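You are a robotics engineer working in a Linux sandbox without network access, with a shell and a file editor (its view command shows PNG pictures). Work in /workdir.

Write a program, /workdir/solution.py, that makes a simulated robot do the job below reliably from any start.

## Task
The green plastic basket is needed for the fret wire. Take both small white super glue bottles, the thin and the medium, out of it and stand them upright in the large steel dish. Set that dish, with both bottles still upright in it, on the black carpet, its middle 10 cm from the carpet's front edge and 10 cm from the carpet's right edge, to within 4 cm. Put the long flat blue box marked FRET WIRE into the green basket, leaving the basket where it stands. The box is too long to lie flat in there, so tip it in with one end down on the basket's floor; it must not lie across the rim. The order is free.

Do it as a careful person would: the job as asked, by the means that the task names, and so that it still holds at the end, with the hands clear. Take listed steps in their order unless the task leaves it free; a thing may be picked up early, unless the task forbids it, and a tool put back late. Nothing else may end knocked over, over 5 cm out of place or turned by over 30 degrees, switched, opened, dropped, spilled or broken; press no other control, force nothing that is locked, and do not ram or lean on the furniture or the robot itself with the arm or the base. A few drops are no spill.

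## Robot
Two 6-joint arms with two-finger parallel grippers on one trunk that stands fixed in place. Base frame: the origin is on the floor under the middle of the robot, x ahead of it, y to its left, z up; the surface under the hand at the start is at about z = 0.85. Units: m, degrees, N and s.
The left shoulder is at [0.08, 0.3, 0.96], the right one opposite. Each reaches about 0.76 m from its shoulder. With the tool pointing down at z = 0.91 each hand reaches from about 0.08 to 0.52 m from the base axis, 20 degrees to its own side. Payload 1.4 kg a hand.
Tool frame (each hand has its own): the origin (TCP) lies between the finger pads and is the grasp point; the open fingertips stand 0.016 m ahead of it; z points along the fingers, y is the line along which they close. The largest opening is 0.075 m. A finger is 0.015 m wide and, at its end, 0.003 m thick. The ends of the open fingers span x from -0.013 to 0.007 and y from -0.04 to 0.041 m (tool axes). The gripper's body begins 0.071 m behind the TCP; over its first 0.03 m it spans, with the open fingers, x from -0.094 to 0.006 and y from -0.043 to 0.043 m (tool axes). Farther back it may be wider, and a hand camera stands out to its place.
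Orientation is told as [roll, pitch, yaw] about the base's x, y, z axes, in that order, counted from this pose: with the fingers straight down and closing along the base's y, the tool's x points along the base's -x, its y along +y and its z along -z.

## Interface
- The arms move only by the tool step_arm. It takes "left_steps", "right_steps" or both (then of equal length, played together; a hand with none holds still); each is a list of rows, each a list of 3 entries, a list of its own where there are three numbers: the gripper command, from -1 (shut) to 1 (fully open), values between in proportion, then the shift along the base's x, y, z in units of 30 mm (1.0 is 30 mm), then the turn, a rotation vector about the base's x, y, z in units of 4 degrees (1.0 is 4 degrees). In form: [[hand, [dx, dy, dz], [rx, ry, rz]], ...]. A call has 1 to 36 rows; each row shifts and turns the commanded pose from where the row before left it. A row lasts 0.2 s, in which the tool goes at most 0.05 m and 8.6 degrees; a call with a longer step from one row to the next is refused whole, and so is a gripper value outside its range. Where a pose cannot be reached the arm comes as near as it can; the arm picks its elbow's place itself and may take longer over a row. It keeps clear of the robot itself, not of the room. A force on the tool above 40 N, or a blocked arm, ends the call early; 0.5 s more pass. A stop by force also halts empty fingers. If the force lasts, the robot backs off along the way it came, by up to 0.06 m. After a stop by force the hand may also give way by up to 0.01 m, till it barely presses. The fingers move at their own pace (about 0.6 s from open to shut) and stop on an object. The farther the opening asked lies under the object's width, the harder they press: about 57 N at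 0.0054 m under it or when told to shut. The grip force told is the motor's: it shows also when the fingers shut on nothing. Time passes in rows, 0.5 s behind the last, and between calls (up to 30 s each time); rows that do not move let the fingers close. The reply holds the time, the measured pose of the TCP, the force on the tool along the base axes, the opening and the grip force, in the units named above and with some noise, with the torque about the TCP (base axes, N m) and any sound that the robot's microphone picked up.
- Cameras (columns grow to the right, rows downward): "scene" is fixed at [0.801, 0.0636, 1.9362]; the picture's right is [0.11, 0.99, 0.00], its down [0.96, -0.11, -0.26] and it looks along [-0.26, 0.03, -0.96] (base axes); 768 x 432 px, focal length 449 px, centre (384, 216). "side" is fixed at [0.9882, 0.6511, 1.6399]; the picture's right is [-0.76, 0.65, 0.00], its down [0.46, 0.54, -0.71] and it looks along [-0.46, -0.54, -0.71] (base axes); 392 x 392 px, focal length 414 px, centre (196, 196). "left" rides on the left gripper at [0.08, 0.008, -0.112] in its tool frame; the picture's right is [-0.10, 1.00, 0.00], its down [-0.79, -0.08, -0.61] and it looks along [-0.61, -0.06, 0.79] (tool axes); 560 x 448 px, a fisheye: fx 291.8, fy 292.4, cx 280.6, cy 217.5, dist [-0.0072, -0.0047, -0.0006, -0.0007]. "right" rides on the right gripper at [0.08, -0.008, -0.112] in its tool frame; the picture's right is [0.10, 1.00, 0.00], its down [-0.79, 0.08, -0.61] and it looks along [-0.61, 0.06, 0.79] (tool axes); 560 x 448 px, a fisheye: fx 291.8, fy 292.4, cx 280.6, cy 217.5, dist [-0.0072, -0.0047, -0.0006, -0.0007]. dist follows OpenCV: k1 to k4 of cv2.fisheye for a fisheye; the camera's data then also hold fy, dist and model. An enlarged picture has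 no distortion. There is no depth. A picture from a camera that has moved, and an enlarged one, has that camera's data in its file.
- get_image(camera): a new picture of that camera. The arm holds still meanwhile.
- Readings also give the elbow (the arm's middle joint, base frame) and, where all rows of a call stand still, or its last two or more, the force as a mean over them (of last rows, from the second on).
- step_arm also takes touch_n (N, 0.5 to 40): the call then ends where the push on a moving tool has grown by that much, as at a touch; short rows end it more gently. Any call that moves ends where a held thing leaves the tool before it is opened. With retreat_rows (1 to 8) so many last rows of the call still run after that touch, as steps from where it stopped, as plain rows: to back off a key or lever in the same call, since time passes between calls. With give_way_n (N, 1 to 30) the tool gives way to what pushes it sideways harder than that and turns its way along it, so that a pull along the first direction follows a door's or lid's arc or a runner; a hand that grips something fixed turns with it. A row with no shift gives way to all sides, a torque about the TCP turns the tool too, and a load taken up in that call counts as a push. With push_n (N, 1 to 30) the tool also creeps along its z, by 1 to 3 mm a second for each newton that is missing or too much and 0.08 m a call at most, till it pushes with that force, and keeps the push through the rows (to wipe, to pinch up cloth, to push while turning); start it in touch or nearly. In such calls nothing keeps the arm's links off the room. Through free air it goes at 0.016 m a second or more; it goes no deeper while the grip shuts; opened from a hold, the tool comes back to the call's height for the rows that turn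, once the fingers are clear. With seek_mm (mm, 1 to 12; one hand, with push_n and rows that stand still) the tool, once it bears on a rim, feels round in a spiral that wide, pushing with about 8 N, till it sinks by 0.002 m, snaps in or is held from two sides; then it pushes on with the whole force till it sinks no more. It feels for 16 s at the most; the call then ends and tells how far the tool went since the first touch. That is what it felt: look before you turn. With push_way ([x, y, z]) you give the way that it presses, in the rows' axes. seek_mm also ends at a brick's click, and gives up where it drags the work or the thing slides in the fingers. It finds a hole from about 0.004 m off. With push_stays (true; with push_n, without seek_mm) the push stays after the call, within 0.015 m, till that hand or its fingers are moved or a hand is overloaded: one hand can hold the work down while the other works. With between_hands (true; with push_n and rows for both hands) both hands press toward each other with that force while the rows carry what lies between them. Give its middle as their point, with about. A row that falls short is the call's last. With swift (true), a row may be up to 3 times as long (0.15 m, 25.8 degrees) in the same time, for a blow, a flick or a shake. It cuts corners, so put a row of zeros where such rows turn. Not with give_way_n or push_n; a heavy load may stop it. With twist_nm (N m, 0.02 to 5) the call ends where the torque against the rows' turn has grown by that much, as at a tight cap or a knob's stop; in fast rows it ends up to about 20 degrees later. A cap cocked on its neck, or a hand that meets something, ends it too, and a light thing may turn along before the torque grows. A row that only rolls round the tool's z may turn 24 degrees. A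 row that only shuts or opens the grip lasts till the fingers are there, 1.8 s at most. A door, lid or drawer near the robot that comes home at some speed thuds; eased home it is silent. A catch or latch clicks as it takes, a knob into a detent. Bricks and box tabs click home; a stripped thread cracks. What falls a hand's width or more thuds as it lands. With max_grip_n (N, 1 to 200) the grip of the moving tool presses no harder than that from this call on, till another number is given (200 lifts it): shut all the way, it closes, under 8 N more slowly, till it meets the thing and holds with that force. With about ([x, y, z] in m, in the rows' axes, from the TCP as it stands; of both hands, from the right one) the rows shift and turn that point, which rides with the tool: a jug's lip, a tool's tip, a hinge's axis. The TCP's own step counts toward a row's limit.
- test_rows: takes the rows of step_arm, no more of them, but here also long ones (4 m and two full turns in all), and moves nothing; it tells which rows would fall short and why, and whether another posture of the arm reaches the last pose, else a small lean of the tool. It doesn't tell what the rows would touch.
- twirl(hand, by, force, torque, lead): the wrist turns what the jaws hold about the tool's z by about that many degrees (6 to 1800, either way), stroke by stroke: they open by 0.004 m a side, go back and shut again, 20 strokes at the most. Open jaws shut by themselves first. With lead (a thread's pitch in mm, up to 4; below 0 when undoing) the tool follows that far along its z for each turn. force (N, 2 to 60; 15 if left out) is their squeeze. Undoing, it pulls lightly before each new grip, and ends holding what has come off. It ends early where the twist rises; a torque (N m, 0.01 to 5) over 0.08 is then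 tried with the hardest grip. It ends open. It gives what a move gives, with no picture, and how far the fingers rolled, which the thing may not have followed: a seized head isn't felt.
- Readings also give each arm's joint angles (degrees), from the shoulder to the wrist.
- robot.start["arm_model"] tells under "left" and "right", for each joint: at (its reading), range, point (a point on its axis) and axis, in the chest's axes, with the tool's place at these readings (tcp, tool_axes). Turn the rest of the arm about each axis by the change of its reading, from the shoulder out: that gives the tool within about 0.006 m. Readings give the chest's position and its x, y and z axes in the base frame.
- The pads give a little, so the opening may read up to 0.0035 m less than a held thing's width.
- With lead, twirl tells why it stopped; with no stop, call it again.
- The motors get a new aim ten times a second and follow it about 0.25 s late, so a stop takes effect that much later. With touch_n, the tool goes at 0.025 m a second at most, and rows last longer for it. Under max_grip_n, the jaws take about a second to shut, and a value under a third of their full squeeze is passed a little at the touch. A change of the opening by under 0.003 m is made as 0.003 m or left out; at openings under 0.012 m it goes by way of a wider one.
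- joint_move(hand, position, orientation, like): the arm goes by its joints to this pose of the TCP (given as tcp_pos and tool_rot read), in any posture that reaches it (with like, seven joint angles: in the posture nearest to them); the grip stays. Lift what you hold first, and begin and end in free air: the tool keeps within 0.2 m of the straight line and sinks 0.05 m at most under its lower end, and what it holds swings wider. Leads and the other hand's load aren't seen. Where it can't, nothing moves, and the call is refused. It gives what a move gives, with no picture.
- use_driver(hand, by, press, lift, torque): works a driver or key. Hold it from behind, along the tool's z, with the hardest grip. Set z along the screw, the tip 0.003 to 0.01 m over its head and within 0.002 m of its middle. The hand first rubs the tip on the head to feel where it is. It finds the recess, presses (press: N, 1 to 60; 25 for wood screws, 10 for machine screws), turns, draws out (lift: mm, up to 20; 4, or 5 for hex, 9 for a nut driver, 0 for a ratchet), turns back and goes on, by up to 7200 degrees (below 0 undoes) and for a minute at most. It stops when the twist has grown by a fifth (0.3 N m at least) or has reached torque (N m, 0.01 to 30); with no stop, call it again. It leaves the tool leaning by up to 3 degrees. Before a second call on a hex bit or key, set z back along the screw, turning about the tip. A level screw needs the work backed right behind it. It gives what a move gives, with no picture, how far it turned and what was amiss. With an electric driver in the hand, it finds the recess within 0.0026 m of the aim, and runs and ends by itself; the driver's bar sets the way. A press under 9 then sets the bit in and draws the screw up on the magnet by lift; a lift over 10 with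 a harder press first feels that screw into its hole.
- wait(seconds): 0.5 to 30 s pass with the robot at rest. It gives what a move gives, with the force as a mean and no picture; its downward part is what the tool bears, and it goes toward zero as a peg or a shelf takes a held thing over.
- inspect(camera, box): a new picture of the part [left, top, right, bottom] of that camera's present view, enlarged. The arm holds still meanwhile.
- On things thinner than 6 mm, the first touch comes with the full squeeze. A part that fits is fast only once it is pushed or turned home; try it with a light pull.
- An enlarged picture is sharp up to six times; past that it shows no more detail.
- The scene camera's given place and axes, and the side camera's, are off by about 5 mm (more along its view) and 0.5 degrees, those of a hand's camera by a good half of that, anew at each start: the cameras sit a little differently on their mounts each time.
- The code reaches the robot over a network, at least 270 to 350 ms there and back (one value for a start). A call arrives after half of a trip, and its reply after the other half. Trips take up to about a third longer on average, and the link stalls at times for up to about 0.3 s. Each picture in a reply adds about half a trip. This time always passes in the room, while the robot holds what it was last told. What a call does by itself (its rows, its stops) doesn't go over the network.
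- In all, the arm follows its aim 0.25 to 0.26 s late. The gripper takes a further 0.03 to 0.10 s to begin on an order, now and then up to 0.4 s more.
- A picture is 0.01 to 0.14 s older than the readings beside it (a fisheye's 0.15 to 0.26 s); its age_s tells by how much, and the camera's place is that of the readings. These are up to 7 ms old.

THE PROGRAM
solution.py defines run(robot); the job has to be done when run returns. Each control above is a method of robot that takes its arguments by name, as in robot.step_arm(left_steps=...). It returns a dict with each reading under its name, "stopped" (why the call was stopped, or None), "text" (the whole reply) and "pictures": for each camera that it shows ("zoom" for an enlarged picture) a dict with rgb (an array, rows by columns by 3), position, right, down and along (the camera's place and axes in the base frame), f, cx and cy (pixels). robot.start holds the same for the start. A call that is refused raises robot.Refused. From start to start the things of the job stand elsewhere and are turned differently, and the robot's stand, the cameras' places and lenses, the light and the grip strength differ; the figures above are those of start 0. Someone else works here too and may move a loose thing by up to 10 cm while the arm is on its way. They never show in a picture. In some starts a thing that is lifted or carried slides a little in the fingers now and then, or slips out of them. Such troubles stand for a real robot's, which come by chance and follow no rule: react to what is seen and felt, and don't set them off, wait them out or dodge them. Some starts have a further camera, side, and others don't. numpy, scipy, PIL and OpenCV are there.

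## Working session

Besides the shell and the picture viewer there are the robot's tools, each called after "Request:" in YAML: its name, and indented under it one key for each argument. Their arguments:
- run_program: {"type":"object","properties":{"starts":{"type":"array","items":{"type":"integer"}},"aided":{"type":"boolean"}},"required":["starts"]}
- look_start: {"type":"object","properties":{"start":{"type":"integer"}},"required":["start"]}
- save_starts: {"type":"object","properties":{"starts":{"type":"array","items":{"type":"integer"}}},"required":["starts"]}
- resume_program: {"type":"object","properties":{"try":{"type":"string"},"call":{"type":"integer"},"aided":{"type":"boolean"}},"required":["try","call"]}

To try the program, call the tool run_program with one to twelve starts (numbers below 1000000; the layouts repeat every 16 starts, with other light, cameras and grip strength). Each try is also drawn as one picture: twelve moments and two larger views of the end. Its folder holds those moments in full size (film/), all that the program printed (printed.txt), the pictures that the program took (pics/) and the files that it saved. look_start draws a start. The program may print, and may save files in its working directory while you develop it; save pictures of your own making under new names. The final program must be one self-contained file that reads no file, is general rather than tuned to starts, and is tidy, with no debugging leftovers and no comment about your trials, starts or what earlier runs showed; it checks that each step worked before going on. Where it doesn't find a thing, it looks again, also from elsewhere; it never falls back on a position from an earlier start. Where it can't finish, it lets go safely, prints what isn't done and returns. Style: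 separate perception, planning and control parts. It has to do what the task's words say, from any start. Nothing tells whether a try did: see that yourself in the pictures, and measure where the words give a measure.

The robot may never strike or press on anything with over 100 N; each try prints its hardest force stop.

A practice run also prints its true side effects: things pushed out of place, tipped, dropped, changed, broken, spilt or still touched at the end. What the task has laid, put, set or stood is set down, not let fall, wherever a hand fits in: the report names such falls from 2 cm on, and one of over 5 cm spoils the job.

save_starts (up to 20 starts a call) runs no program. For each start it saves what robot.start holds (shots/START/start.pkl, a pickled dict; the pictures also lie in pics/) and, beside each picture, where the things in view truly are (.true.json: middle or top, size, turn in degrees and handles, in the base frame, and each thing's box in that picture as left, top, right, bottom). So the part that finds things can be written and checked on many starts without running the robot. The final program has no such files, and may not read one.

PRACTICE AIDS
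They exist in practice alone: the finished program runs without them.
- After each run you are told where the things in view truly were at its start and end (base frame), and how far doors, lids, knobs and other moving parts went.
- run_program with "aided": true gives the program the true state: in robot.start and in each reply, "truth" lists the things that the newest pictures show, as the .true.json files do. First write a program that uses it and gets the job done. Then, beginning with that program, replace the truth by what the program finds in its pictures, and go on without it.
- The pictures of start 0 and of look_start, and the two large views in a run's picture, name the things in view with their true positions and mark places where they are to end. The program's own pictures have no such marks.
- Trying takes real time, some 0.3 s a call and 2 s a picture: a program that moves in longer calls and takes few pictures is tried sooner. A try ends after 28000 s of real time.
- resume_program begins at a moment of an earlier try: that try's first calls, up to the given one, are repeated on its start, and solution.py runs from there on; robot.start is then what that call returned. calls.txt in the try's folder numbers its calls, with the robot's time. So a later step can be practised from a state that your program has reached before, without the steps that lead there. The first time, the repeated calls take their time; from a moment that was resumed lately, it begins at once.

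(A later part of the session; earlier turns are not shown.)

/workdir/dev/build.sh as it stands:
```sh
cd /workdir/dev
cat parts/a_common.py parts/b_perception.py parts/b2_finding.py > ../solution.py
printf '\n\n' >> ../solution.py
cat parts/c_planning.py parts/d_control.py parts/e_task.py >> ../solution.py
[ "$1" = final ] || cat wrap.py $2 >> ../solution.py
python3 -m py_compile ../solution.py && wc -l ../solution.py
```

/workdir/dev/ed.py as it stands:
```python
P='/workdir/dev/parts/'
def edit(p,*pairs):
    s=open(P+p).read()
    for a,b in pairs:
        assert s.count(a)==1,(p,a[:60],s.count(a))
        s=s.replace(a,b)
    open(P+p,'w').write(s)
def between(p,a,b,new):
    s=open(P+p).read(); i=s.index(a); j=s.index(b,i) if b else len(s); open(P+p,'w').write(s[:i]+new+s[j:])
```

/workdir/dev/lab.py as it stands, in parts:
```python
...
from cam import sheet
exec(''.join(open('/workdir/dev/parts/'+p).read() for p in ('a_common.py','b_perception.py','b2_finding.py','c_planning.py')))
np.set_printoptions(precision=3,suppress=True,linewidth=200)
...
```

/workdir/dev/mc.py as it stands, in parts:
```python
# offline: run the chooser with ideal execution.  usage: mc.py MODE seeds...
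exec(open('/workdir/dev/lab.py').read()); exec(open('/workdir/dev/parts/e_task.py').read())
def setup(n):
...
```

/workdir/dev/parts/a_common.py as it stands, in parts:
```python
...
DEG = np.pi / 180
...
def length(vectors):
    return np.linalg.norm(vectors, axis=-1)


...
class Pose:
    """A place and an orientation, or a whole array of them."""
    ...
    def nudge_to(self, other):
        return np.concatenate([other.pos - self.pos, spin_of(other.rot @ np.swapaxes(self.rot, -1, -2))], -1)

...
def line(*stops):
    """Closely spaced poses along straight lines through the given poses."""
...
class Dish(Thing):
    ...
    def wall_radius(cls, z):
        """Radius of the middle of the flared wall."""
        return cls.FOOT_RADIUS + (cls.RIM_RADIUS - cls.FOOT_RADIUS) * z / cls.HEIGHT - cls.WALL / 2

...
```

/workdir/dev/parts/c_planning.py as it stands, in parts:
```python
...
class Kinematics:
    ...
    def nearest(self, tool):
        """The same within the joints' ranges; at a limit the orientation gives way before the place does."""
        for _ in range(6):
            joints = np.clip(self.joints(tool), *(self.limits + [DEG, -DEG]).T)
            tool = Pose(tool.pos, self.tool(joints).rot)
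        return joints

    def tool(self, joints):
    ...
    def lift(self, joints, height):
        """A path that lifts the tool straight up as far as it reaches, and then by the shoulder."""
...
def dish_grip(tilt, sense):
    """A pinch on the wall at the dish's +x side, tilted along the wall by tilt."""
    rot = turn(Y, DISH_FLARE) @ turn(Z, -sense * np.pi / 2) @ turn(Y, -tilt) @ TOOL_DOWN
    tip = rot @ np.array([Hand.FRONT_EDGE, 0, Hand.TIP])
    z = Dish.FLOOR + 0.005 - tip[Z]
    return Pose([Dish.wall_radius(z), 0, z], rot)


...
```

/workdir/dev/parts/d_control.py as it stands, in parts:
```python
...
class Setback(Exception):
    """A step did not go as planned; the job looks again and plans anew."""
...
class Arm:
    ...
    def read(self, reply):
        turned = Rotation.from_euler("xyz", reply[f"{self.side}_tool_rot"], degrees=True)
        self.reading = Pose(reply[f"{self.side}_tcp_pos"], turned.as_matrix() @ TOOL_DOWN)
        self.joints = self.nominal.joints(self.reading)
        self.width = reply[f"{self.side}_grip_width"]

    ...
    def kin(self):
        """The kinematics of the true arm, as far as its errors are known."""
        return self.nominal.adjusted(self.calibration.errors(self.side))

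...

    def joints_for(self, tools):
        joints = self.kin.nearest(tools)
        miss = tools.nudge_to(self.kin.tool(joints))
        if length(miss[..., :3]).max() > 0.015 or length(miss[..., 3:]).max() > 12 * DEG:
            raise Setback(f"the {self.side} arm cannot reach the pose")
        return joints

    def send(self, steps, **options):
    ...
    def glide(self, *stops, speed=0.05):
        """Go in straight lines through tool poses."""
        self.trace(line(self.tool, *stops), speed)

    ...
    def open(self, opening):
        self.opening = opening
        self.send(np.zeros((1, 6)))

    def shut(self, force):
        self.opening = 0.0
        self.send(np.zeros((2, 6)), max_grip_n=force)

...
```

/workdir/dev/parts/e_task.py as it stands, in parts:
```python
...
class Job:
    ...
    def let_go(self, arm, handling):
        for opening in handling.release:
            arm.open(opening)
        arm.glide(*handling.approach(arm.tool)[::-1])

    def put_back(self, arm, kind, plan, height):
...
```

```bash
cd /workdir && cat > /tmp/e.py <<'EOF'
exec(open('/workdir/dev/ed.py').read())
edit('c_planning.py',
('''    """A pinch on the wall at the dish's +x side, tilted along the wall by tilt."""
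''','''    """A pinch on the wall at the dish's +x side, tilted along the wall by tilt.

    The wall is met by the middle of the widening pads, so that the dish does not swing as they shut.
    """
'''),
('''    return Pose([Dish.wall_radius(z), 0, z], rot)
''','''    middle = 0.0042 * (1 - tilt / (60 * DEG))
    return Pose([Dish.wall_radius(z), np.sign(rot[Y, X]) * middle, z], rot)
'''))
edit('d_control.py',
('''    def joints_for(self, tools):
        joints = self.kin.nearest(tools)
        miss = tools.nudge_to(self.kin.tool(joints))
        if length(miss[..., :3]).max() > 0.015 or length(miss[..., 3:]).max() > 12 * DEG:
            raise Setback(f"the {self.side} arm cannot reach the pose")
        return joints
''','''    def reaches(self, tools):
        miss = tools.nudge_to(self.kin.tool(self.kin.nearest(tools)))
        return length(miss[..., :3]).max() < 0.015 and length(miss[..., 3:]).max() < 12 * DEG

    def joints_for(self, tools):
        if not self.reaches(tools):
            raise Setback(f"the {self.side} arm cannot reach the pose")
        return self.kin.nearest(tools)
'''))
edit('e_task.py',
('''        arm.glide(*handling.approach(arm.tool)[::-1])
''','''        far, near = handling.approach(arm.tool)
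        if arm.reaches(line(arm.tool, near, far)):
            arm.glide(near, far)
        else:
            arm.lift(0.09, 0.05)
'''))
EOF
python3 /tmp/e.py; grep -E 'PLAN|SURVEY' runs/015_start107/debug.txt | sed -n '11,24p' | cut -c1-170; python3 dev/mc.py plain 12 13 > /tmp/a.txt & python3 dev/mc.py plain 1 0 > /tmp/b.txt; wait; cat /tmp/a.txt /tmp/b.txt
```

```text
SURVEY call 155 bas[0.457 0.068] dis[0.696 0.18 ] box[0.494 0.268] bot[0.679 0.208] bot[0.707 0.172]t79 goal [0.683 0.178]
PLAN bottle left merit -2.75 open 0.043 tilt 50 [-10.  52.  40.  39.   9.  11.] -> [0.672 0.392 0.856] t0 [ 13.  53.  41.  38. -19. -14.]  cpu 81
SURVEY call 185 bas[0.457 0.068] dis[0.695 0.18 ] box[0.494 0.268] bot[0.706 0.172]t80 bot[0.683 0.394] goal [0.683 0.178]
PLAN bottle left merit -19.63 open 0.037 tilt 43 [ -5.  59.  33.  51. -23. -94.] -> [0.48  0.464 0.85 ] t0 [ 44.  40.  85.  46. -62. 102.]  cpu 107
SURVEY call 220 bas[0.457 0.068] dis[0.695 0.18 ] box[0.494 0.268] bot[0.683 0.394] bot[0.489 0.467] goal [0.683 0.178]
PLAN bottle left merit -10.72 open 0.043 tilt 50 [10. 54. 42. 36. -7. -4.] -> [0.681 0.205 0.87 ] t0 [-9. 52. 42. 38.  5.  6.]  cpu 130
SURVEY call 246 bas[0.457 0.068] dis[0.695 0.18 ] box[0.494 0.268] bot[0.687 0.396] bot[0.489 0.467] goal [0.683 0.178]
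PLAN bottle left merit -11.29 open 0.043 tilt 55 [ 4. 57. 38. 36. 25. 22.] -> [0.681 0.205 0.87 ] t0 [ -2.  54.  39.  40. -33. -24.]  cpu 152
SURVEY call 270 bas[0.457 0.068] dis[0.695 0.18 ] box[0.494 0.268] bot[0.694 0.397] bot[0.489 0.467] goal [0.683 0.178]
PLAN bottle left merit -11.36 open 0.043 tilt 55 [ 14.  58.  36.  36. -27. -19.] -> [0.681 0.205 0.87 ] t0 [ -3.  52.  43.  35. -28. -20.]  cpu 174
SURVEY call 300 bas[0.457 0.068] dis[0.695 0.18 ] box[0.494 0.268] bot[0.689 0.203] bot[0.489 0.467] goal [0.683 0.178]
PLAN bottle left merit -2.42 open 0.043 tilt 50 [ 24.  15. 106.   9.  -8.  -4.] -> [0.69  0.151 0.87 ] t0 [-15.  57.  33.  41.  11.  12.]  cpu 191
SURVEY call 327 bas[0.457 0.068] dis[0.695 0.18 ] box[0.494 0.268] bot[0.689 0.203] bot[0.7   0.145] goal [0.683 0.178]
PLAN box left merit -0.60 open 0.075 tilt 20 [ -6.  37.  66.  68. -19. -62.] -> [0.457 0.044 0.901] t36 [-22.  28.  78.  46. -50. -52.]  cpu 208
plain 12 OK botR -1.6 29s | botR -0.3 | disR>(0.66 -0.04) -4.0 top22 over0 | disL -1.7 top28 over0 | boxL -0.8
plain 13 OK botR -2.8 20s | botR -0.9 | disR -5.8 top28 over0 | boxL -0.7
plain 1 OK botR -1.6 34s | botR -0.3 | disR>(0.66 -0.02) -4.1 top22 over0 | disL -3.7 top28 over0 | boxL -0.7
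plain 0 OK disR>(0.47 -0.07) -4.9 top22 over0 24s | botL -1.6 | botL -0.7 | disL -2.4 top35 over0 | boxL -0.6
```

```bash
cd /workdir && sh dev/build.sh && wc -l solution.py && ls && ls dev dev/parts
```

```text
2121 ../solution.py
2121 solution.py
__pycache__
dev
pics
runs
shots
solution.py
start0
tools_list.py
dev:
aided_task.py
ak.py
base.py
build.sh
build_aided.sh
cam.py
e1.py
e2.py
e3.py
e4.py
e5.py
ed.py
err.pkl
kin.py
lab.py
m16.py
mc.py
moves.py
p1.py
p2.py
p3.py
p4.py
p5.py
p6.py
parts
parts_v9
q1.py
q2.py
q3.py
q4.py
q5.py
q6.py
r44.pkl
summ.py
t1.py
t10.py
t11.py
t12.py
t13.py
t14.py
t15.py
t16.py
t17.py
t2.py
t3.py
t4.py
t5.py
t6.py
t7.py
t8.py
t9.py
v1.py
v2.py
v3.py
v4.py
v5.py
v6.py
v7.py
wrap.py
x_drop.py
x_h.py
x_shut.py
x_slip.py

dev/parts:
a_common.py
b2_finding.py
b_perception.py
c_planning.py
d_control.py
e_task.py
```

```bash
cd /workdir && cat dev/build.sh && cat dev/parts/a_common.py dev/parts/b_perception.py
```

```text
cd /workdir/dev
cat parts/a_common.py parts/b_perception.py parts/b2_finding.py > ../solution.py
printf '\n\n' >> ../solution.py
cat parts/c_planning.py parts/d_control.py parts/e_task.py >> ../solution.py
[ "$1" = final ] || cat wrap.py $2 >> ../solution.py
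python3 -m py_compile ../solution.py && wc -l ../solution.py
"""Move two glue bottles from a basket into a dish, set the dish on the carpet and
tip the fret wire box into the basket.

The file has five parts: geometry, perception, planning, control and the job itself.
Lengths are in metres and angles in radians unless a name says otherwise.
"""
from contextlib import suppress
from copy import copy
from dataclasses import dataclass, replace
from itertools import permutations
from typing import Callable

import cv2
import numpy as np
from scipy import ndimage
from scipy.spatial.transform import Rotation

# ======================================================================================
# Geometry: poses and the shapes of the things and of the hand
# ======================================================================================

BENCH_Z = 0.85
CARPET_THICKNESS = 0.006
GOAL_FROM_EDGES = 0.10
UP = np.array([0.0, 0.0, 1.0])
TOOL_DOWN = np.diag([-1.0, 1.0, -1.0])
FULL_OPENING = 0.075
DEG = np.pi / 180
X, Y, Z = 0, 1, 2


def turn(axis, angle):
    """Rotation matrices about one of the coordinate axes."""
    angle = np.asarray(angle, float)
    i, j = (axis + 1) % 3, (axis + 2) % 3
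    rot = np.zeros(angle.shape + (3, 3))
    rot[..., axis, axis] = 1
    rot[..., i, i] = rot[..., j, j] = np.cos(angle)
    rot[..., j, i] = np.sin(angle)
    rot[..., i, j] = -np.sin(angle)
    return rot


def spin(vector):
    """The rotation matrix of a rotation vector."""
    return Rotation.from_rotvec(vector).as_matrix()


def spin_of(rot):
    """The rotation vector of a rotation matrix."""
    return Rotation.from_matrix(rot).as_rotvec()


def vec(x, y, z=0.0):
    """Stack coordinates, which may be arrays, into points."""
    return np.stack(np.broadcast_arrays(x, y, z), -1).astype(float)


def length(vectors):
    return np.linalg.norm(vectors, axis=-1)


def wrapped(angle, period=2 * np.pi):
    return (angle + period / 2) % period - period / 2


class Pose:
    """A place and an orientation, or a whole array of them."""

    def __init__(self, pos=(0.0, 0.0, 0.0), rot=np.eye(3)):
        pos, rot = np.asarray(pos, float), np.asarray(rot, float)
        shape = np.broadcast_shapes(pos.shape[:-1], rot.shape[:-2])
        self.pos = np.broadcast_to(pos, shape + (3,))
        self.rot = np.broadcast_to(rot, shape + (3, 3))

    def __getitem__(self, index):
        return Pose(self.pos[index], self.rot[index])

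    def __matmul__(self, other):
        return Pose(self.pos + (self.rot @ other.pos[..., None])[..., 0], self.rot @ other.rot)

    def inverse(self):
        back = np.swapaxes(self.rot, -1, -2)
        return Pose(-(back @ self.pos[..., None])[..., 0], back)

    def place(self, points):
        """Points given in this frame, told in the outer frame."""
        return points @ np.swapaxes(self.rot, -1, -2) + self.pos[..., None, :]

    def shifted(self, by):
        return Pose(self.pos + by, self.rot)

    def backed(self, distance):
        """Drawn back along its own z axis."""
        return self.shifted(-distance * self.rot[..., Z])

    def raised(self, distance):
        """Moved as nearly upward as it can without leaving its own x-z plane."""
        way = UP - self.rot[..., Y] * self.rot[..., Z, Y, None]
        return self.shifted(distance * way / (length(way)[..., None] + 1e-9))

    def nudged(self, by):
        """Shifted by the first three numbers, and turned about its own origin by the last three."""
        return Pose(self.pos + by[..., :3], spin(by[..., 3:]) @ self.rot)

    def nudge_to(self, other):
        return np.concatenate([other.pos - self.pos, spin_of(other.rot @ np.swapaxes(self.rot, -1, -2))], -1)

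    @property
    def yaw(self):
        return np.arctan2(self.rot[..., Y, X], self.rot[..., X, X])


def line(*stops):
    """Closely spaced poses along straight lines through the given poses."""
    pos, rot = [stops[0].pos[None]], [stops[0].rot[None]]
    for a, b in zip(stops, stops[1:]):
        step = a.nudge_to(b)
        count = int(max(length(step[:3]) / 0.008, length(step[3:]) / (3 * DEG))) + 1
        between = a.nudged(np.linspace(0, 1, count + 1)[1:, None] * step)
        pos.append(between.pos)
        rot.append(between.rot)
    return Pose(np.concatenate(pos), np.concatenate(rot))


def both(a, b):
    """Signed distance to the overlap of two regions that meet at right angles."""
    return np.hypot(np.maximum(a, 0), np.maximum(b, 0)) + np.minimum(np.maximum(a, b), 0)


def ring(radius, z, count):
    angle = np.arange(count) * 2 * np.pi / count
    return vec(radius * np.cos(angle), radius * np.sin(angle), z)


def grid(*axes):
    """Every combination of the given values, as one flat array for each axis."""
    return [values.ravel() for values in np.meshgrid(*axes, indexing="ij")]


def balls(points, radius):
    """Rows of x, y, z and radius: the form in which moving shapes are tested."""
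    return np.column_stack([points, np.broadcast_to(radius, len(points))])


@dataclass(eq=False)
class Thing:
    """A loose thing. Its frame lies in the middle of its underside, z up, x lengthwise."""

    pose: Pose

    @property
    def xy(self):
        return self.pose.pos[:2]

    def distance(self, points):
        """Signed distance from points in the base frame to the thing's surface."""
        local = (points - self.pose.pos) @ self.pose.rot
        return self.local_distance(local[..., X], local[..., Y], local[..., Z])


class Basket(Thing):
    NAME = "basket"
    LENGTH, WIDTH, HEIGHT, WALL, FLOOR = 0.13, 0.10, 0.07, 0.003, 0.004

    def encloses(self, points):
        """Whether points lie within the rim, as seen from above."""
        local = (points - self.pose.pos) @ self.pose.rot
        return (abs(local[..., X]) < self.LENGTH / 2) & (abs(local[..., Y]) < self.WIDTH / 2)

    def local_distance(self, x, y, z):
        outside = both(abs(x) - self.LENGTH / 2, abs(y) - self.WIDTH / 2)
        wall = both(abs(outside + self.WALL / 2) - self.WALL / 2, z - self.HEIGHT)
        return np.minimum(wall, both(outside, z - self.FLOOR))


class Dish(Thing):
    NAME = "dish"
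    RIM_RADIUS, FOOT_RADIUS, HEIGHT, WALL, FLOOR = 0.074, 0.064, 0.042, 0.005, 0.014
    LENGTH = 2 * FOOT_RADIUS
    BALLS = np.vstack([balls(ring(RIM_RADIUS - 0.004, HEIGHT - 0.004, 28), 0.004),
                       balls(ring(FOOT_RADIUS - 0.004, 0.004, 20), 0.004)])

    @classmethod
    def wall_radius(cls, z):
        """Radius of the middle of the flared wall."""
        return cls.FOOT_RADIUS + (cls.RIM_RADIUS - cls.FOOT_RADIUS) * z / cls.HEIGHT - cls.WALL / 2

    def encloses(self, points):
        """Whether points lie within the rim, as seen from above."""
        return length(points[..., :2] - self.xy) < self.RIM_RADIUS - 0.002

    def local_distance(self, x, y, z):
        radius = np.hypot(x, y)
        across = abs(radius - self.wall_radius(np.minimum(z, self.HEIGHT))) - self.WALL / 2
        return np.minimum(both(across, z - self.HEIGHT), both(radius - self.FOOT_RADIUS, z - self.FLOOR))


class Bottle(Thing):
    NAME = "bottle"
    LENGTH, HEIGHT = 0.028, 0.112
    STAGES = ((0.014, 0.0, 0.059), (0.0095, 0.059, 0.075), (0.004, 0.075, 0.112))
    BALLS = np.vstack([balls(ring(0.011, 0.003, 8), 0.003),
                       balls(vec(0, 0, [0.014, 0.03, 0.046]), 0.014),
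                       balls(vec(0, 0, [0.066, 0.083, 0.096, 0.108]), [0.0095, 0.005, 0.004, 0.004])])

    @property
    def upright(self):
        return self.pose.rot[Z, Z] > np.cos(10 * DEG)

    def stands_in(self, vessel):
        return self.upright and vessel.encloses(self.pose.pos)

    def local_distance(self, x, y, z):
        radius = np.hypot(x, y)
        return np.min([both(radius - r, np.maximum(low - z, z - high)) for r, low, high in self.STAGES], 0)


class Box(Thing):
    NAME = "box"
    LENGTH, WIDTH, HEIGHT = 0.16, 0.05, 0.014
    BALLS = balls(vec(*grid(np.linspace(-0.077, 0.077, 12), [-0.022, 0, 0.022], [0.003, 0.011])), 0.003)

    @property
    def flat(self):
        return self.pose.rot[Z, Z] > np.cos(4 * DEG)

    def tipped_into(self, basket):
        """Whether one end is down on the basket's floor."""
        ends = self.pose.place(vec([-self.LENGTH / 2, self.LENGTH / 2], 0))
        foot = ends[ends[:, Z].argmin()]
        return not self.flat and basket.encloses(foot) and foot[Z] < basket.pose.pos[Z] + 0.02

    def local_distance(self, x, y, z):
        outside = both(abs(x) - self.LENGTH / 2, abs(y) - self.WIDTH / 2)
        return both(outside, abs(z - self.HEIGHT / 2) - self.HEIGHT / 2)


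@dataclass
class Carpet:
    """The carpet's front right corner; x runs back along its right edge, y along its front."""

    NAME = "carpet"
    pose: Pose

    @property
    def goal(self):
        return self.pose.place(vec([GOAL_FROM_EDGES], GOAL_FROM_EDGES))[0]

    def depth(self, points):
        """How far points lie inside the carpet's edges; negative beside it."""
        local = (points - self.pose.pos) @ self.pose.rot
        return -both(-local[..., X], -local[..., Y])

    def ground(self, points):
        """Height of the bench or the carpet under points."""
        return BENCH_Z + CARPET_THICKNESS * (self.depth(points) > 0)


@dataclass
class Room:
    """The carpet and the loose things, as far as they are known."""

    carpet: Carpet
    things: list

    def all(self, *kinds):
        return [thing for thing in self.things if isinstance(thing, kinds)]

    def one(self, kind):
        return next(iter(self.all(kind)), None)

    def without(self, *things):
        return Room(self.carpet, [thing for thing in self.things if thing not in things])

    def plus(self, *things):
        return Room(self.carpet, self.things + list(things))

    @property
    def complete(self):
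        return [len(self.all(kind)) for kind in (Basket, Dish, Box, Bottle)] == [1, 1, 1, 2]

    @property
    def vessels(self):
        return self.all(Basket, Dish)

    def group(self, thing):
        """The vessel that a thing is, or is in, and all that is in it; else the thing alone."""
        for vessel in self.vessels:
            if vessel is thing or vessel.encloses(thing.pose.pos):
                return [vessel] + [other for other in self.all(Bottle, Box) if vessel.encloses(other.pose.pos)]
        return [thing]

    def floor(self, points):
        """Height of what lies under points: the bench, the carpet or a vessel's floor."""
        height = self.carpet.ground(points)
        for vessel in self.vessels:
            height = np.where(vessel.encloses(points), vessel.pose.pos[Z] + vessel.FLOOR, height)
        return height

    def clearance(self, poses, shape, ground=True):
        """Least gap between a shape of balls at each pose and the things and the ground."""
        points = poses.place(shape[:, :3])
        gap = np.full(points.shape[:-1], 1.0)
        if ground:
            gap = points[..., Z] - (self.carpet.ground(points) if self.carpet else BENCH_Z)
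        for thing in self.things:
            near = (abs(points - thing.pose.pos) < 0.16).all(-1)
            gap[near] = np.minimum(gap[near], thing.distance(points[near]))
        return (gap - shape[:, 3]).min(-1)


class Hand:
    """The gripper's shape in the tool frame; its body is the palm, the wrist, the camera's stalk and the camera."""

    TIP = 0.016
    FRONT_EDGE = 0.007
    BODY = np.vstack([balls(vec(*grid(np.linspace(-0.082, -0.006, 5), np.linspace(-0.033, 0.033, 5), [-0.083])), 0.014),
                      balls(vec(-0.044, 0, [-0.115, -0.145, -0.175, -0.21]), 0.04),
                      balls(vec(np.linspace(0.0, 0.07, 6), 0, np.linspace(-0.135, -0.126, 6)), 0.016),
                      balls(vec([0.088], 0, -0.122), 0.029)])
    BODY_CORNERS = vec(*grid([-0.09, 0.006], [-0.045, 0.045], [-0.071, -0.12]))

    @staticmethod
    def back_edge(from_tip):
        return -0.003 - 0.63 * from_tip - 12 * np.maximum(from_tip - 0.06, 0) ** 2

    @staticmethod
    def thickness(from_tip):
        return 0.003 + 0.18 * from_tip

    @classmethod
    def fingers(cls, opening):
        rows = []
        for from_tip in (0.0015, 0.008, 0.016, 0.026, 0.037, 0.05, 0.065, 0.082, 0.098):
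            radius = cls.thickness(from_tip) / 2
            back, front = cls.back_edge(from_tip) + radius, cls.FRONT_EDGE - radius
            x = np.linspace(back, front, int((front - back) / 0.016) + 2)
            for side in (-1, 1):
                rows.append(balls(vec(x, side * (opening / 2 + radius), cls.TIP - from_tip), radius))
        return np.vstack(rows)

    @classmethod
    def shape(cls, opening):
        return np.vstack([cls.fingers(opening), cls.BODY])


# ======================================================================================
# Perception: finding the things by fitting their outlines to the pictures
# ======================================================================================

def soft(value, width):
    """A soft step from 0 to 1 round value = 0."""
    return 0.5 + 0.5 * np.tanh(value / width)


class View:
    """A picture with its camera, its colour classes and its edges."""

    WOOD = np.log([154.0, 125.0, 87.0])

    def __init__(self, picture, balance=0.0):
        self.picture, self.balance = picture, balance
        self.camera = Pose(picture["position"], np.column_stack([picture[k] for k in ("right", "down", "along")]))
        self.rgb = cv2.GaussianBlur(picture["rgb"].astype(np.float32), (0, 0), 0.8)
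        self.free = np.ones(self.rgb.shape[:2], np.float32)
        self.fields = {}

    def pixels(self, points):
        """Pixels, as complex numbers, of points given in the camera's frame."""
        across, depth = points[..., X] + 1j * points[..., Y], points[..., Z]
        if "dist" in self.picture:
            angle = np.arctan2(abs(across), depth)
            flat = across / (abs(across) + 1e-9) * angle * np.polyval([*self.picture["dist"][::-1], 1], angle**2)
        else:
            flat = across / np.maximum(depth, 1e-3)
        f, cx, cy = (self.picture[k] for k in ("f", "cx", "cy"))
        return flat.real * f + cx - 0.5 + 1j * (flat.imag * self.picture.get("fy", f) + cy - 0.5)

    def project(self, points):
        return self.pixels((points - self.camera.pos) @ self.camera.rot)

    def scale(self, point):
        """Pixels to the metre at a point."""
        return self.picture["f"] / length(point - self.camera.pos)

    @staticmethod
    def sample(image, pixels):
        """An image's values at pixels; nought outside it."""
        flat = pixels.astype(np.complex64).ravel()
        padded = np.concatenate([flat, np.zeros(-len(flat) % 1024, np.complex64)])
        values = cv2.remap(image, padded.view(np.float32).reshape(-1, 1024, 2), None, cv2.INTER_LINEAR)
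        return values.reshape(len(padded), -1)[:len(flat)].reshape(pixels.shape + image.shape[2:])

    def hide(self, points, margin):
        """Leave out the part of the picture that the hull of these points covers."""
        pixels = self.project(points)
        hull = cv2.convexHull(np.column_stack([pixels.real, pixels.imag]).clip(-3000, 3000).astype(np.int32))
        cv2.fillConvexPoly(self.free, hull, 0)
        cv2.polylines(self.free, [hull], True, 0, 2 * margin)

    def bench_balance(self):
        """The camera's colour cast and brightness, as logarithms, judged by the wooden bench."""
        bench = vec(*grid(np.arange(0.36, 0.72, 0.005), np.arange(-0.5, 0.5, 0.005), [BENCH_Z]))
        seen = np.log(self.sample(self.rgb, self.project(bench)) + 6)
        wooden = (seen[:, 0] - seen[:, 2] > 0.3) & (seen[:, 0] > seen[:, 1]) & (seen[:, 1] > np.log(50))
        return np.median(seen[wooden], 0) - self.WOOD if wooden.sum() > 50 else 0.0

    def colour(self, name):
        """How much each pixel belongs to a colour class, from 0 to 1."""
        red, green, blue = np.moveaxis(np.log(self.rgb + 6) - np.float32(self.balance), -1, 0)
        brightness = green - self.WOOD[1]
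        greenness = soft(np.minimum(green - red - 0.12, green - blue - 0.1), 0.08)
        woodness = soft(np.minimum(red - blue - 0.27, 2 * (red - green)), 0.08)
        classes = {
            "green": lambda: greenness,
            "blue": lambda: soft(np.minimum(blue - red - 0.22, 2 * (blue - green) - 0.1), 0.1),
            "wood": lambda: woodness,
            "not wood": lambda: 1 - woodness,
            "dark": lambda: (1 - woodness) * (1 - greenness) * soft(-0.55 - brightness, 0.2),
            "pale": lambda: (1 - woodness) * soft(red - green + 0.2, 0.08) * soft(brightness + 0.75, 0.2),
        }
        return classes[name]().astype(np.float32)

    @staticmethod
    def gradient(image):
        return (cv2.Sobel(image, cv2.CV_32F, 1, 0) + 1j * cv2.Sobel(image, cv2.CV_32F, 0, 1)) / 8

    def edges(self):
        """Thin edges whose size tells how clear they are and whose phase is twice their normal's angle."""
        doubled = (self.gradient(2 * np.sqrt(self.rgb + 10)) ** 2).mean(-1)
        strength = np.sqrt(abs(doubled)).astype(np.float32)
        rows, columns = np.indices(strength.shape)
        here, step = columns + 1j * rows, np.exp(0.5j * np.angle(doubled))
        crest = strength >= np.maximum(self.sample(strength, here + step), self.sample(strength, here - step))
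        faint = 0.1 + 2 * np.median(strength)
        return crest * doubled / (strength**2 + faint**2) * np.maximum(abs(step.real), abs(step.imag))

    def evidence(self, cue, pixels, normals, blur):
        """How well an outline with these outward normals is borne out: 1 at best, 0 by chance."""
        blur = 2 ** (np.round(2 * np.log2(max(blur, 1.0))) / 2)
        if cue not in self.fields:
            field = self.edges() if cue == "edge" else -self.gradient(self.colour(cue))
            self.fields[cue] = np.dstack([field.real, field.imag]).astype(np.float32) * self.free[..., None]
        if (cue, blur) not in self.fields:
            width = blur if cue == "edge" else np.hypot(blur, 0.9)
            self.fields[cue, blur] = cv2.GaussianBlur(self.fields[cue], (0, 0), blur) * np.float32(2.5 * width)
        field = self.sample(self.fields[cue, blur], pixels)
        phase = normals**2 if cue == "edge" else normals
        return field[..., 0] * phase.real + field[..., 1] * phase.imag


class Frustum:
    """A convex body between two level rings, each given by its height, half sizes and corner radius."""

    def __init__(self, low, high, spacing):
        half_x, half_y, corner = high[1:]
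        arc = np.linspace(0, 1, max(int(np.pi / 2 * corner / spacing), 3) + 1)
        angle, sign_x, sign_y = [], [], []
        for quarter, (a, b) in enumerate(((1, 1), (-1, 1), (-1, -1), (1, -1))):
            count = int(2 * ((half_y if quarter % 2 else half_x) - corner) / spacing)
            slide = np.linspace(1, -1, count + 2)[1:-1]
            angle += [(quarter + arc) * np.pi / 2, np.full(count, (quarter + 1) * np.pi / 2)]
            sign_x += [np.full(len(arc), a), a * (np.ones(count) if quarter % 2 else slide)]
            sign_y += [np.full(len(arc), b), b * (slide if quarter % 2 else np.ones(count))]
        angle, sign_x, sign_y = map(np.concatenate, (angle, sign_x, sign_y))
        self.low, self.high = (vec(sign_x * (x - r) + r * np.cos(angle), sign_y * (y - r) + r * np.sin(angle), z)
                               for z, x, y, r in (low, high))
        spans = length(np.roll(self.high, -1, 0) - np.roll(self.high, 1, 0)) / 2
        self.along = vec(-np.sin(angle), np.cos(angle)) * spans[:, None]
        self.normal = np.cross(self.along, self.high - self.low)
        self.rungs = (np.arange(max(int((high[0] - low[0]) / spacing), 1)) + 0.5)[:, None]

    @classmethod
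    def round(cls, low_z, low_radius, high_z, high_radius, spacing):
        return cls((low_z,) + (low_radius,) * 3, (high_z,) + (high_radius,) * 3, spacing)

    def facing(self, eye):
        return eye @ self.normal.T > (self.low * self.normal).sum(-1)

    def rim(self, eye, upper):
        """Points, strokes, sense (0 inside the silhouette) and visibility of one ring."""
        points, sign = (self.high, 1.0) if upper else (self.low, -1.0)
        facing, over = self.facing(eye), sign * (eye[..., Z, None] - points[:, Z]) > 0
        shape = facing.shape + (3,)
        return (np.broadcast_to(points, shape), np.broadcast_to(self.along, shape),
                sign * (over * 1.0 - facing), over | facing)

    def flanks(self, eye):
        """The same for the two lines where the side turns away from the eye."""
        facing = self.facing(eye) * 1.0
        change = facing - np.roll(facing, -1, -1)
        parts = []
        for sign in (1.0, -1.0):
            index = (sign * change).argmax(-1)
            low, step = self.low[index, None], (self.high - self.low)[index, None] / len(self.rungs)
            points = low + self.rungs * step
            seen = np.broadcast_to(change.any(-1)[..., None], points.shape[:-1])
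            parts.append((points, np.broadcast_to(step, points.shape), sign * seen, seen))
        return parts

    def outline(self, eye):
        return [self.rim(eye, True), self.rim(eye, False), *self.flanks(eye)]


class Looks:
    """What a kind of thing looks like: its bodies, its colour and how telling that colour is."""

    def __init__(self, colour, colour_weight, *bodies):
        self.colour, self.colour_weight, self.bodies = colour, colour_weight, bodies

    def parts(self, eye):
        return [part for body in self.bodies for part in body.outline(eye)]

    def outline(self, eye):
        """Points, strokes, sense and visibility of all the parts together."""
        return [np.concatenate(arrays, axis) for arrays, axis in zip(zip(*self.parts(eye)), (-2, -2, -1, -1))]


class DishLooks(Looks):
    """The outer wall mirrors the bench, so only the rim bounds the colour; the floor's edge shows, too."""

    def parts(self, eye):
        wall, inside = self.bodies
        rim, *rest = wall.outline(eye)
        points, strokes, sense, _ = inside.rim(eye, False)
        floor = (points, strokes, sense, ~hidden_by(Dish(Pose()), points, eye))
        return [(*rim[:2], np.ones(rim[2].shape), rim[3])] + [(p, s, 0 * k, v) for p, s, k, v in rest + [floor]]


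class CarpetLooks(Looks):
    """Only the two edges that meet at the carpet's front right corner are traced."""

    def parts(self, eye):
        run, shape = np.arange(0.004, 0.3, 0.008), eye.shape[:-1] + (74, 3)
        points = np.vstack([vec(run, 0), vec(0, run)])
        strokes = np.repeat([[0.008, 0, 0], [0, -0.008, 0]], len(run), 0)
        return [(np.broadcast_to(points, shape), np.broadcast_to(strokes, shape),
                 np.ones(shape[:-1]), np.ones(shape[:-1], bool))]


def hidden_by(vessel, points, eye):
    """Whether the wall of the basket or the dish lies between points and the eye."""
    rise = vessel.pose.pos[Z] + vessel.HEIGHT - points[..., Z]
    ray = eye[..., None, :] - points
    crossing = points + ray * (rise / np.maximum(ray[..., Z], 1e-6))[..., None]
    return (rise > 0) & (vessel.encloses(points) != vessel.encloses(crossing))


LOOKS = {
    Carpet: CarpetLooks("dark", 0.8),
    Basket: Looks("green", 0.7, Frustum((0.0, 0.0627, 0.0485, 0.005), (0.0695, 0.065, 0.05, 0.007), 0.005)),
    Dish: DishLooks("not wood", 0.3, Frustum.round(0.015, 0.066, 0.0423, 0.0743, 0.006),
                    Frustum.round(0.0135, 0.063, 0.042, 0.072, 0.006)),
    Bottle: Looks("pale", 0.3, Frustum.round(0.0, 0.0143, 0.0525, 0.0143, 0.005),
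                  Frustum.round(0.0585, 0.0097, 0.074, 0.0097, 0.005),
                  Frustum.round(0.074, 0.0038, 0.1115, 0.0026, 0.005)),
    Box: Looks("blue", 0.6, Frustum((0.0, 0.0793, 0.0246, 0.0005), (0.0133, 0.0793, 0.0246, 0.0005), 0.005)),
}


class Trace:
    """A thing's outline in a view, for a pose of the thing and of the camera, or arrays of them."""

    def __init__(self, view, thing, camera, vessels=()):
        self.view, self.looks = view, LOOKS[type(thing)]
        self.in_camera = camera.inverse() @ thing.pose
        self.points, strokes, sense, seen = self.looks.outline(self.in_camera.inverse().pos)
        for vessel in vessels:
            seen = seen & ~hidden_by(vessel, thing.pose.place(self.points), camera.pos)
        self.pixels = view.pixels(self.in_camera.place(self.points))
        tangents = view.pixels(self.in_camera.place(self.points + 0.1 * strokes)) - self.pixels
        self.scale = view.picture["f"] / np.median(length(self.in_camera.pos))
        self.normals = 1j * tangents / (abs(tangents) + 1e-9) * np.where(sense < 0, -1, 1)
        self.weights = 10 * abs(tangents) / self.scale * seen * view.sample(view.free, self.pixels)
        self.bounding = sense != 0

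    def evidence(self, blur, offsets=0.0):
        """The evidence at each point of the outline, moved outward by offsets; both are in metres."""
        pixels = self.pixels + offsets * self.scale * self.normals
        edge, colour = (self.view.evidence(cue, pixels, self.normals, blur * self.scale)
                        for cue in ("edge", self.looks.colour))
        share = self.looks.colour_weight
        return (1 - share) * edge.clip(-1, 1) + share * colour.clip(-1, 1) * self.bounding

    def score(self, blur):
        """The length of outline that is borne out, less a share of all that ought to show."""
        return ((self.evidence(blur) - 0.15) * self.weights).sum(-1)

    def quality(self, within=0.0012):
        """The share of the visible outline along which there is clear evidence close by."""
        near = self.evidence(0.0005, np.linspace(-within, within, 5)[:, None]).max(0)
        return ((near > 0.22) * self.weights).sum() / (self.weights.sum() + 0.01)


class Fit:
    """Adjusts parameters until the outlines of things lie on the edges in pictures.

    arrange(parameters) gives, for each sighting, the view, the thing, the camera's pose and the
    vessels that may hide the thing. The parameters are expected within spread of their centre.
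    """

    def __init__(self, arrange, spread, centre=None):
        self.arrange, self.spread = arrange, np.array(spread, float)
        self.centre = centre

    def traces(self, values):
        return [Trace(*sighting) for sighting in self.arrange(values)]

    def score(self, values, blur):
        total = sum(trace.score(blur) for trace in self.traces(values))
        return total if self.centre is None else total - 0.004 * length((values - self.centre) / self.spread) ** 2

    def refine(self, start, reach):
        """Search across the outlines, first within reach and then ever closer."""
        values, centre = np.array(start, float), start if self.centre is None else self.centre
        for reach in np.append(np.geomspace(reach, 0.0007, int(2 * np.log2(reach / 0.0005)) + 1), 0.0007):
            rows, pulls = [np.eye(len(values))], [(centre - values) / self.spread]
            nudged = self.arrange(values + np.diag(self.spread) * 1e-3)
            for trace, (view, thing, camera, _) in zip(self.traces(values), nudged):
                moved = view.pixels((camera.inverse() @ thing.pose).place(trace.points)) - trace.pixels
                slopes = (moved * trace.normals.conj()).real.T * 1e3 / trace.scale
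                offsets = np.linspace(-2.5, 2.5, 21)[:, None] * reach
                votes = np.maximum(trace.evidence(reach / 3, offsets), 0) ** 3 * np.exp(-0.5 * (offsets / reach) ** 2)
                total = votes.sum(0) + 1e-9
                trust = np.sqrt(trace.weights / 0.015 * total / (total + 0.1)) / (0.0003 + 0.3 * reach)
                rows.append(slopes * trust[:, None])
                pulls.append((votes * offsets).sum(0) / total * trust)
            values += self.spread * np.linalg.lstsq(np.vstack(rows), np.concatenate(pulls), rcond=None)[0]
        return values

    def best(self, starts, blur, tries=4):
        """Refine the most promising of many starts, and give the best outcome with its score."""
        scores = np.concatenate([self.score(part, blur) for part in np.array_split(starts, len(starts) // 2000 + 1)])
        outcomes = []
        while len(outcomes) < tries and np.isfinite(scores.max()):
            start = starts[scores.argmax()]
            scores[length((starts - start) / self.spread) < 0.7] = -np.inf
            outcomes.append(self.refine(start, 1.2 * blur))
        scores = [self.score(values, 0.0007) for values in outcomes]
        return outcomes[np.argmax(scores)], max(scores)
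```

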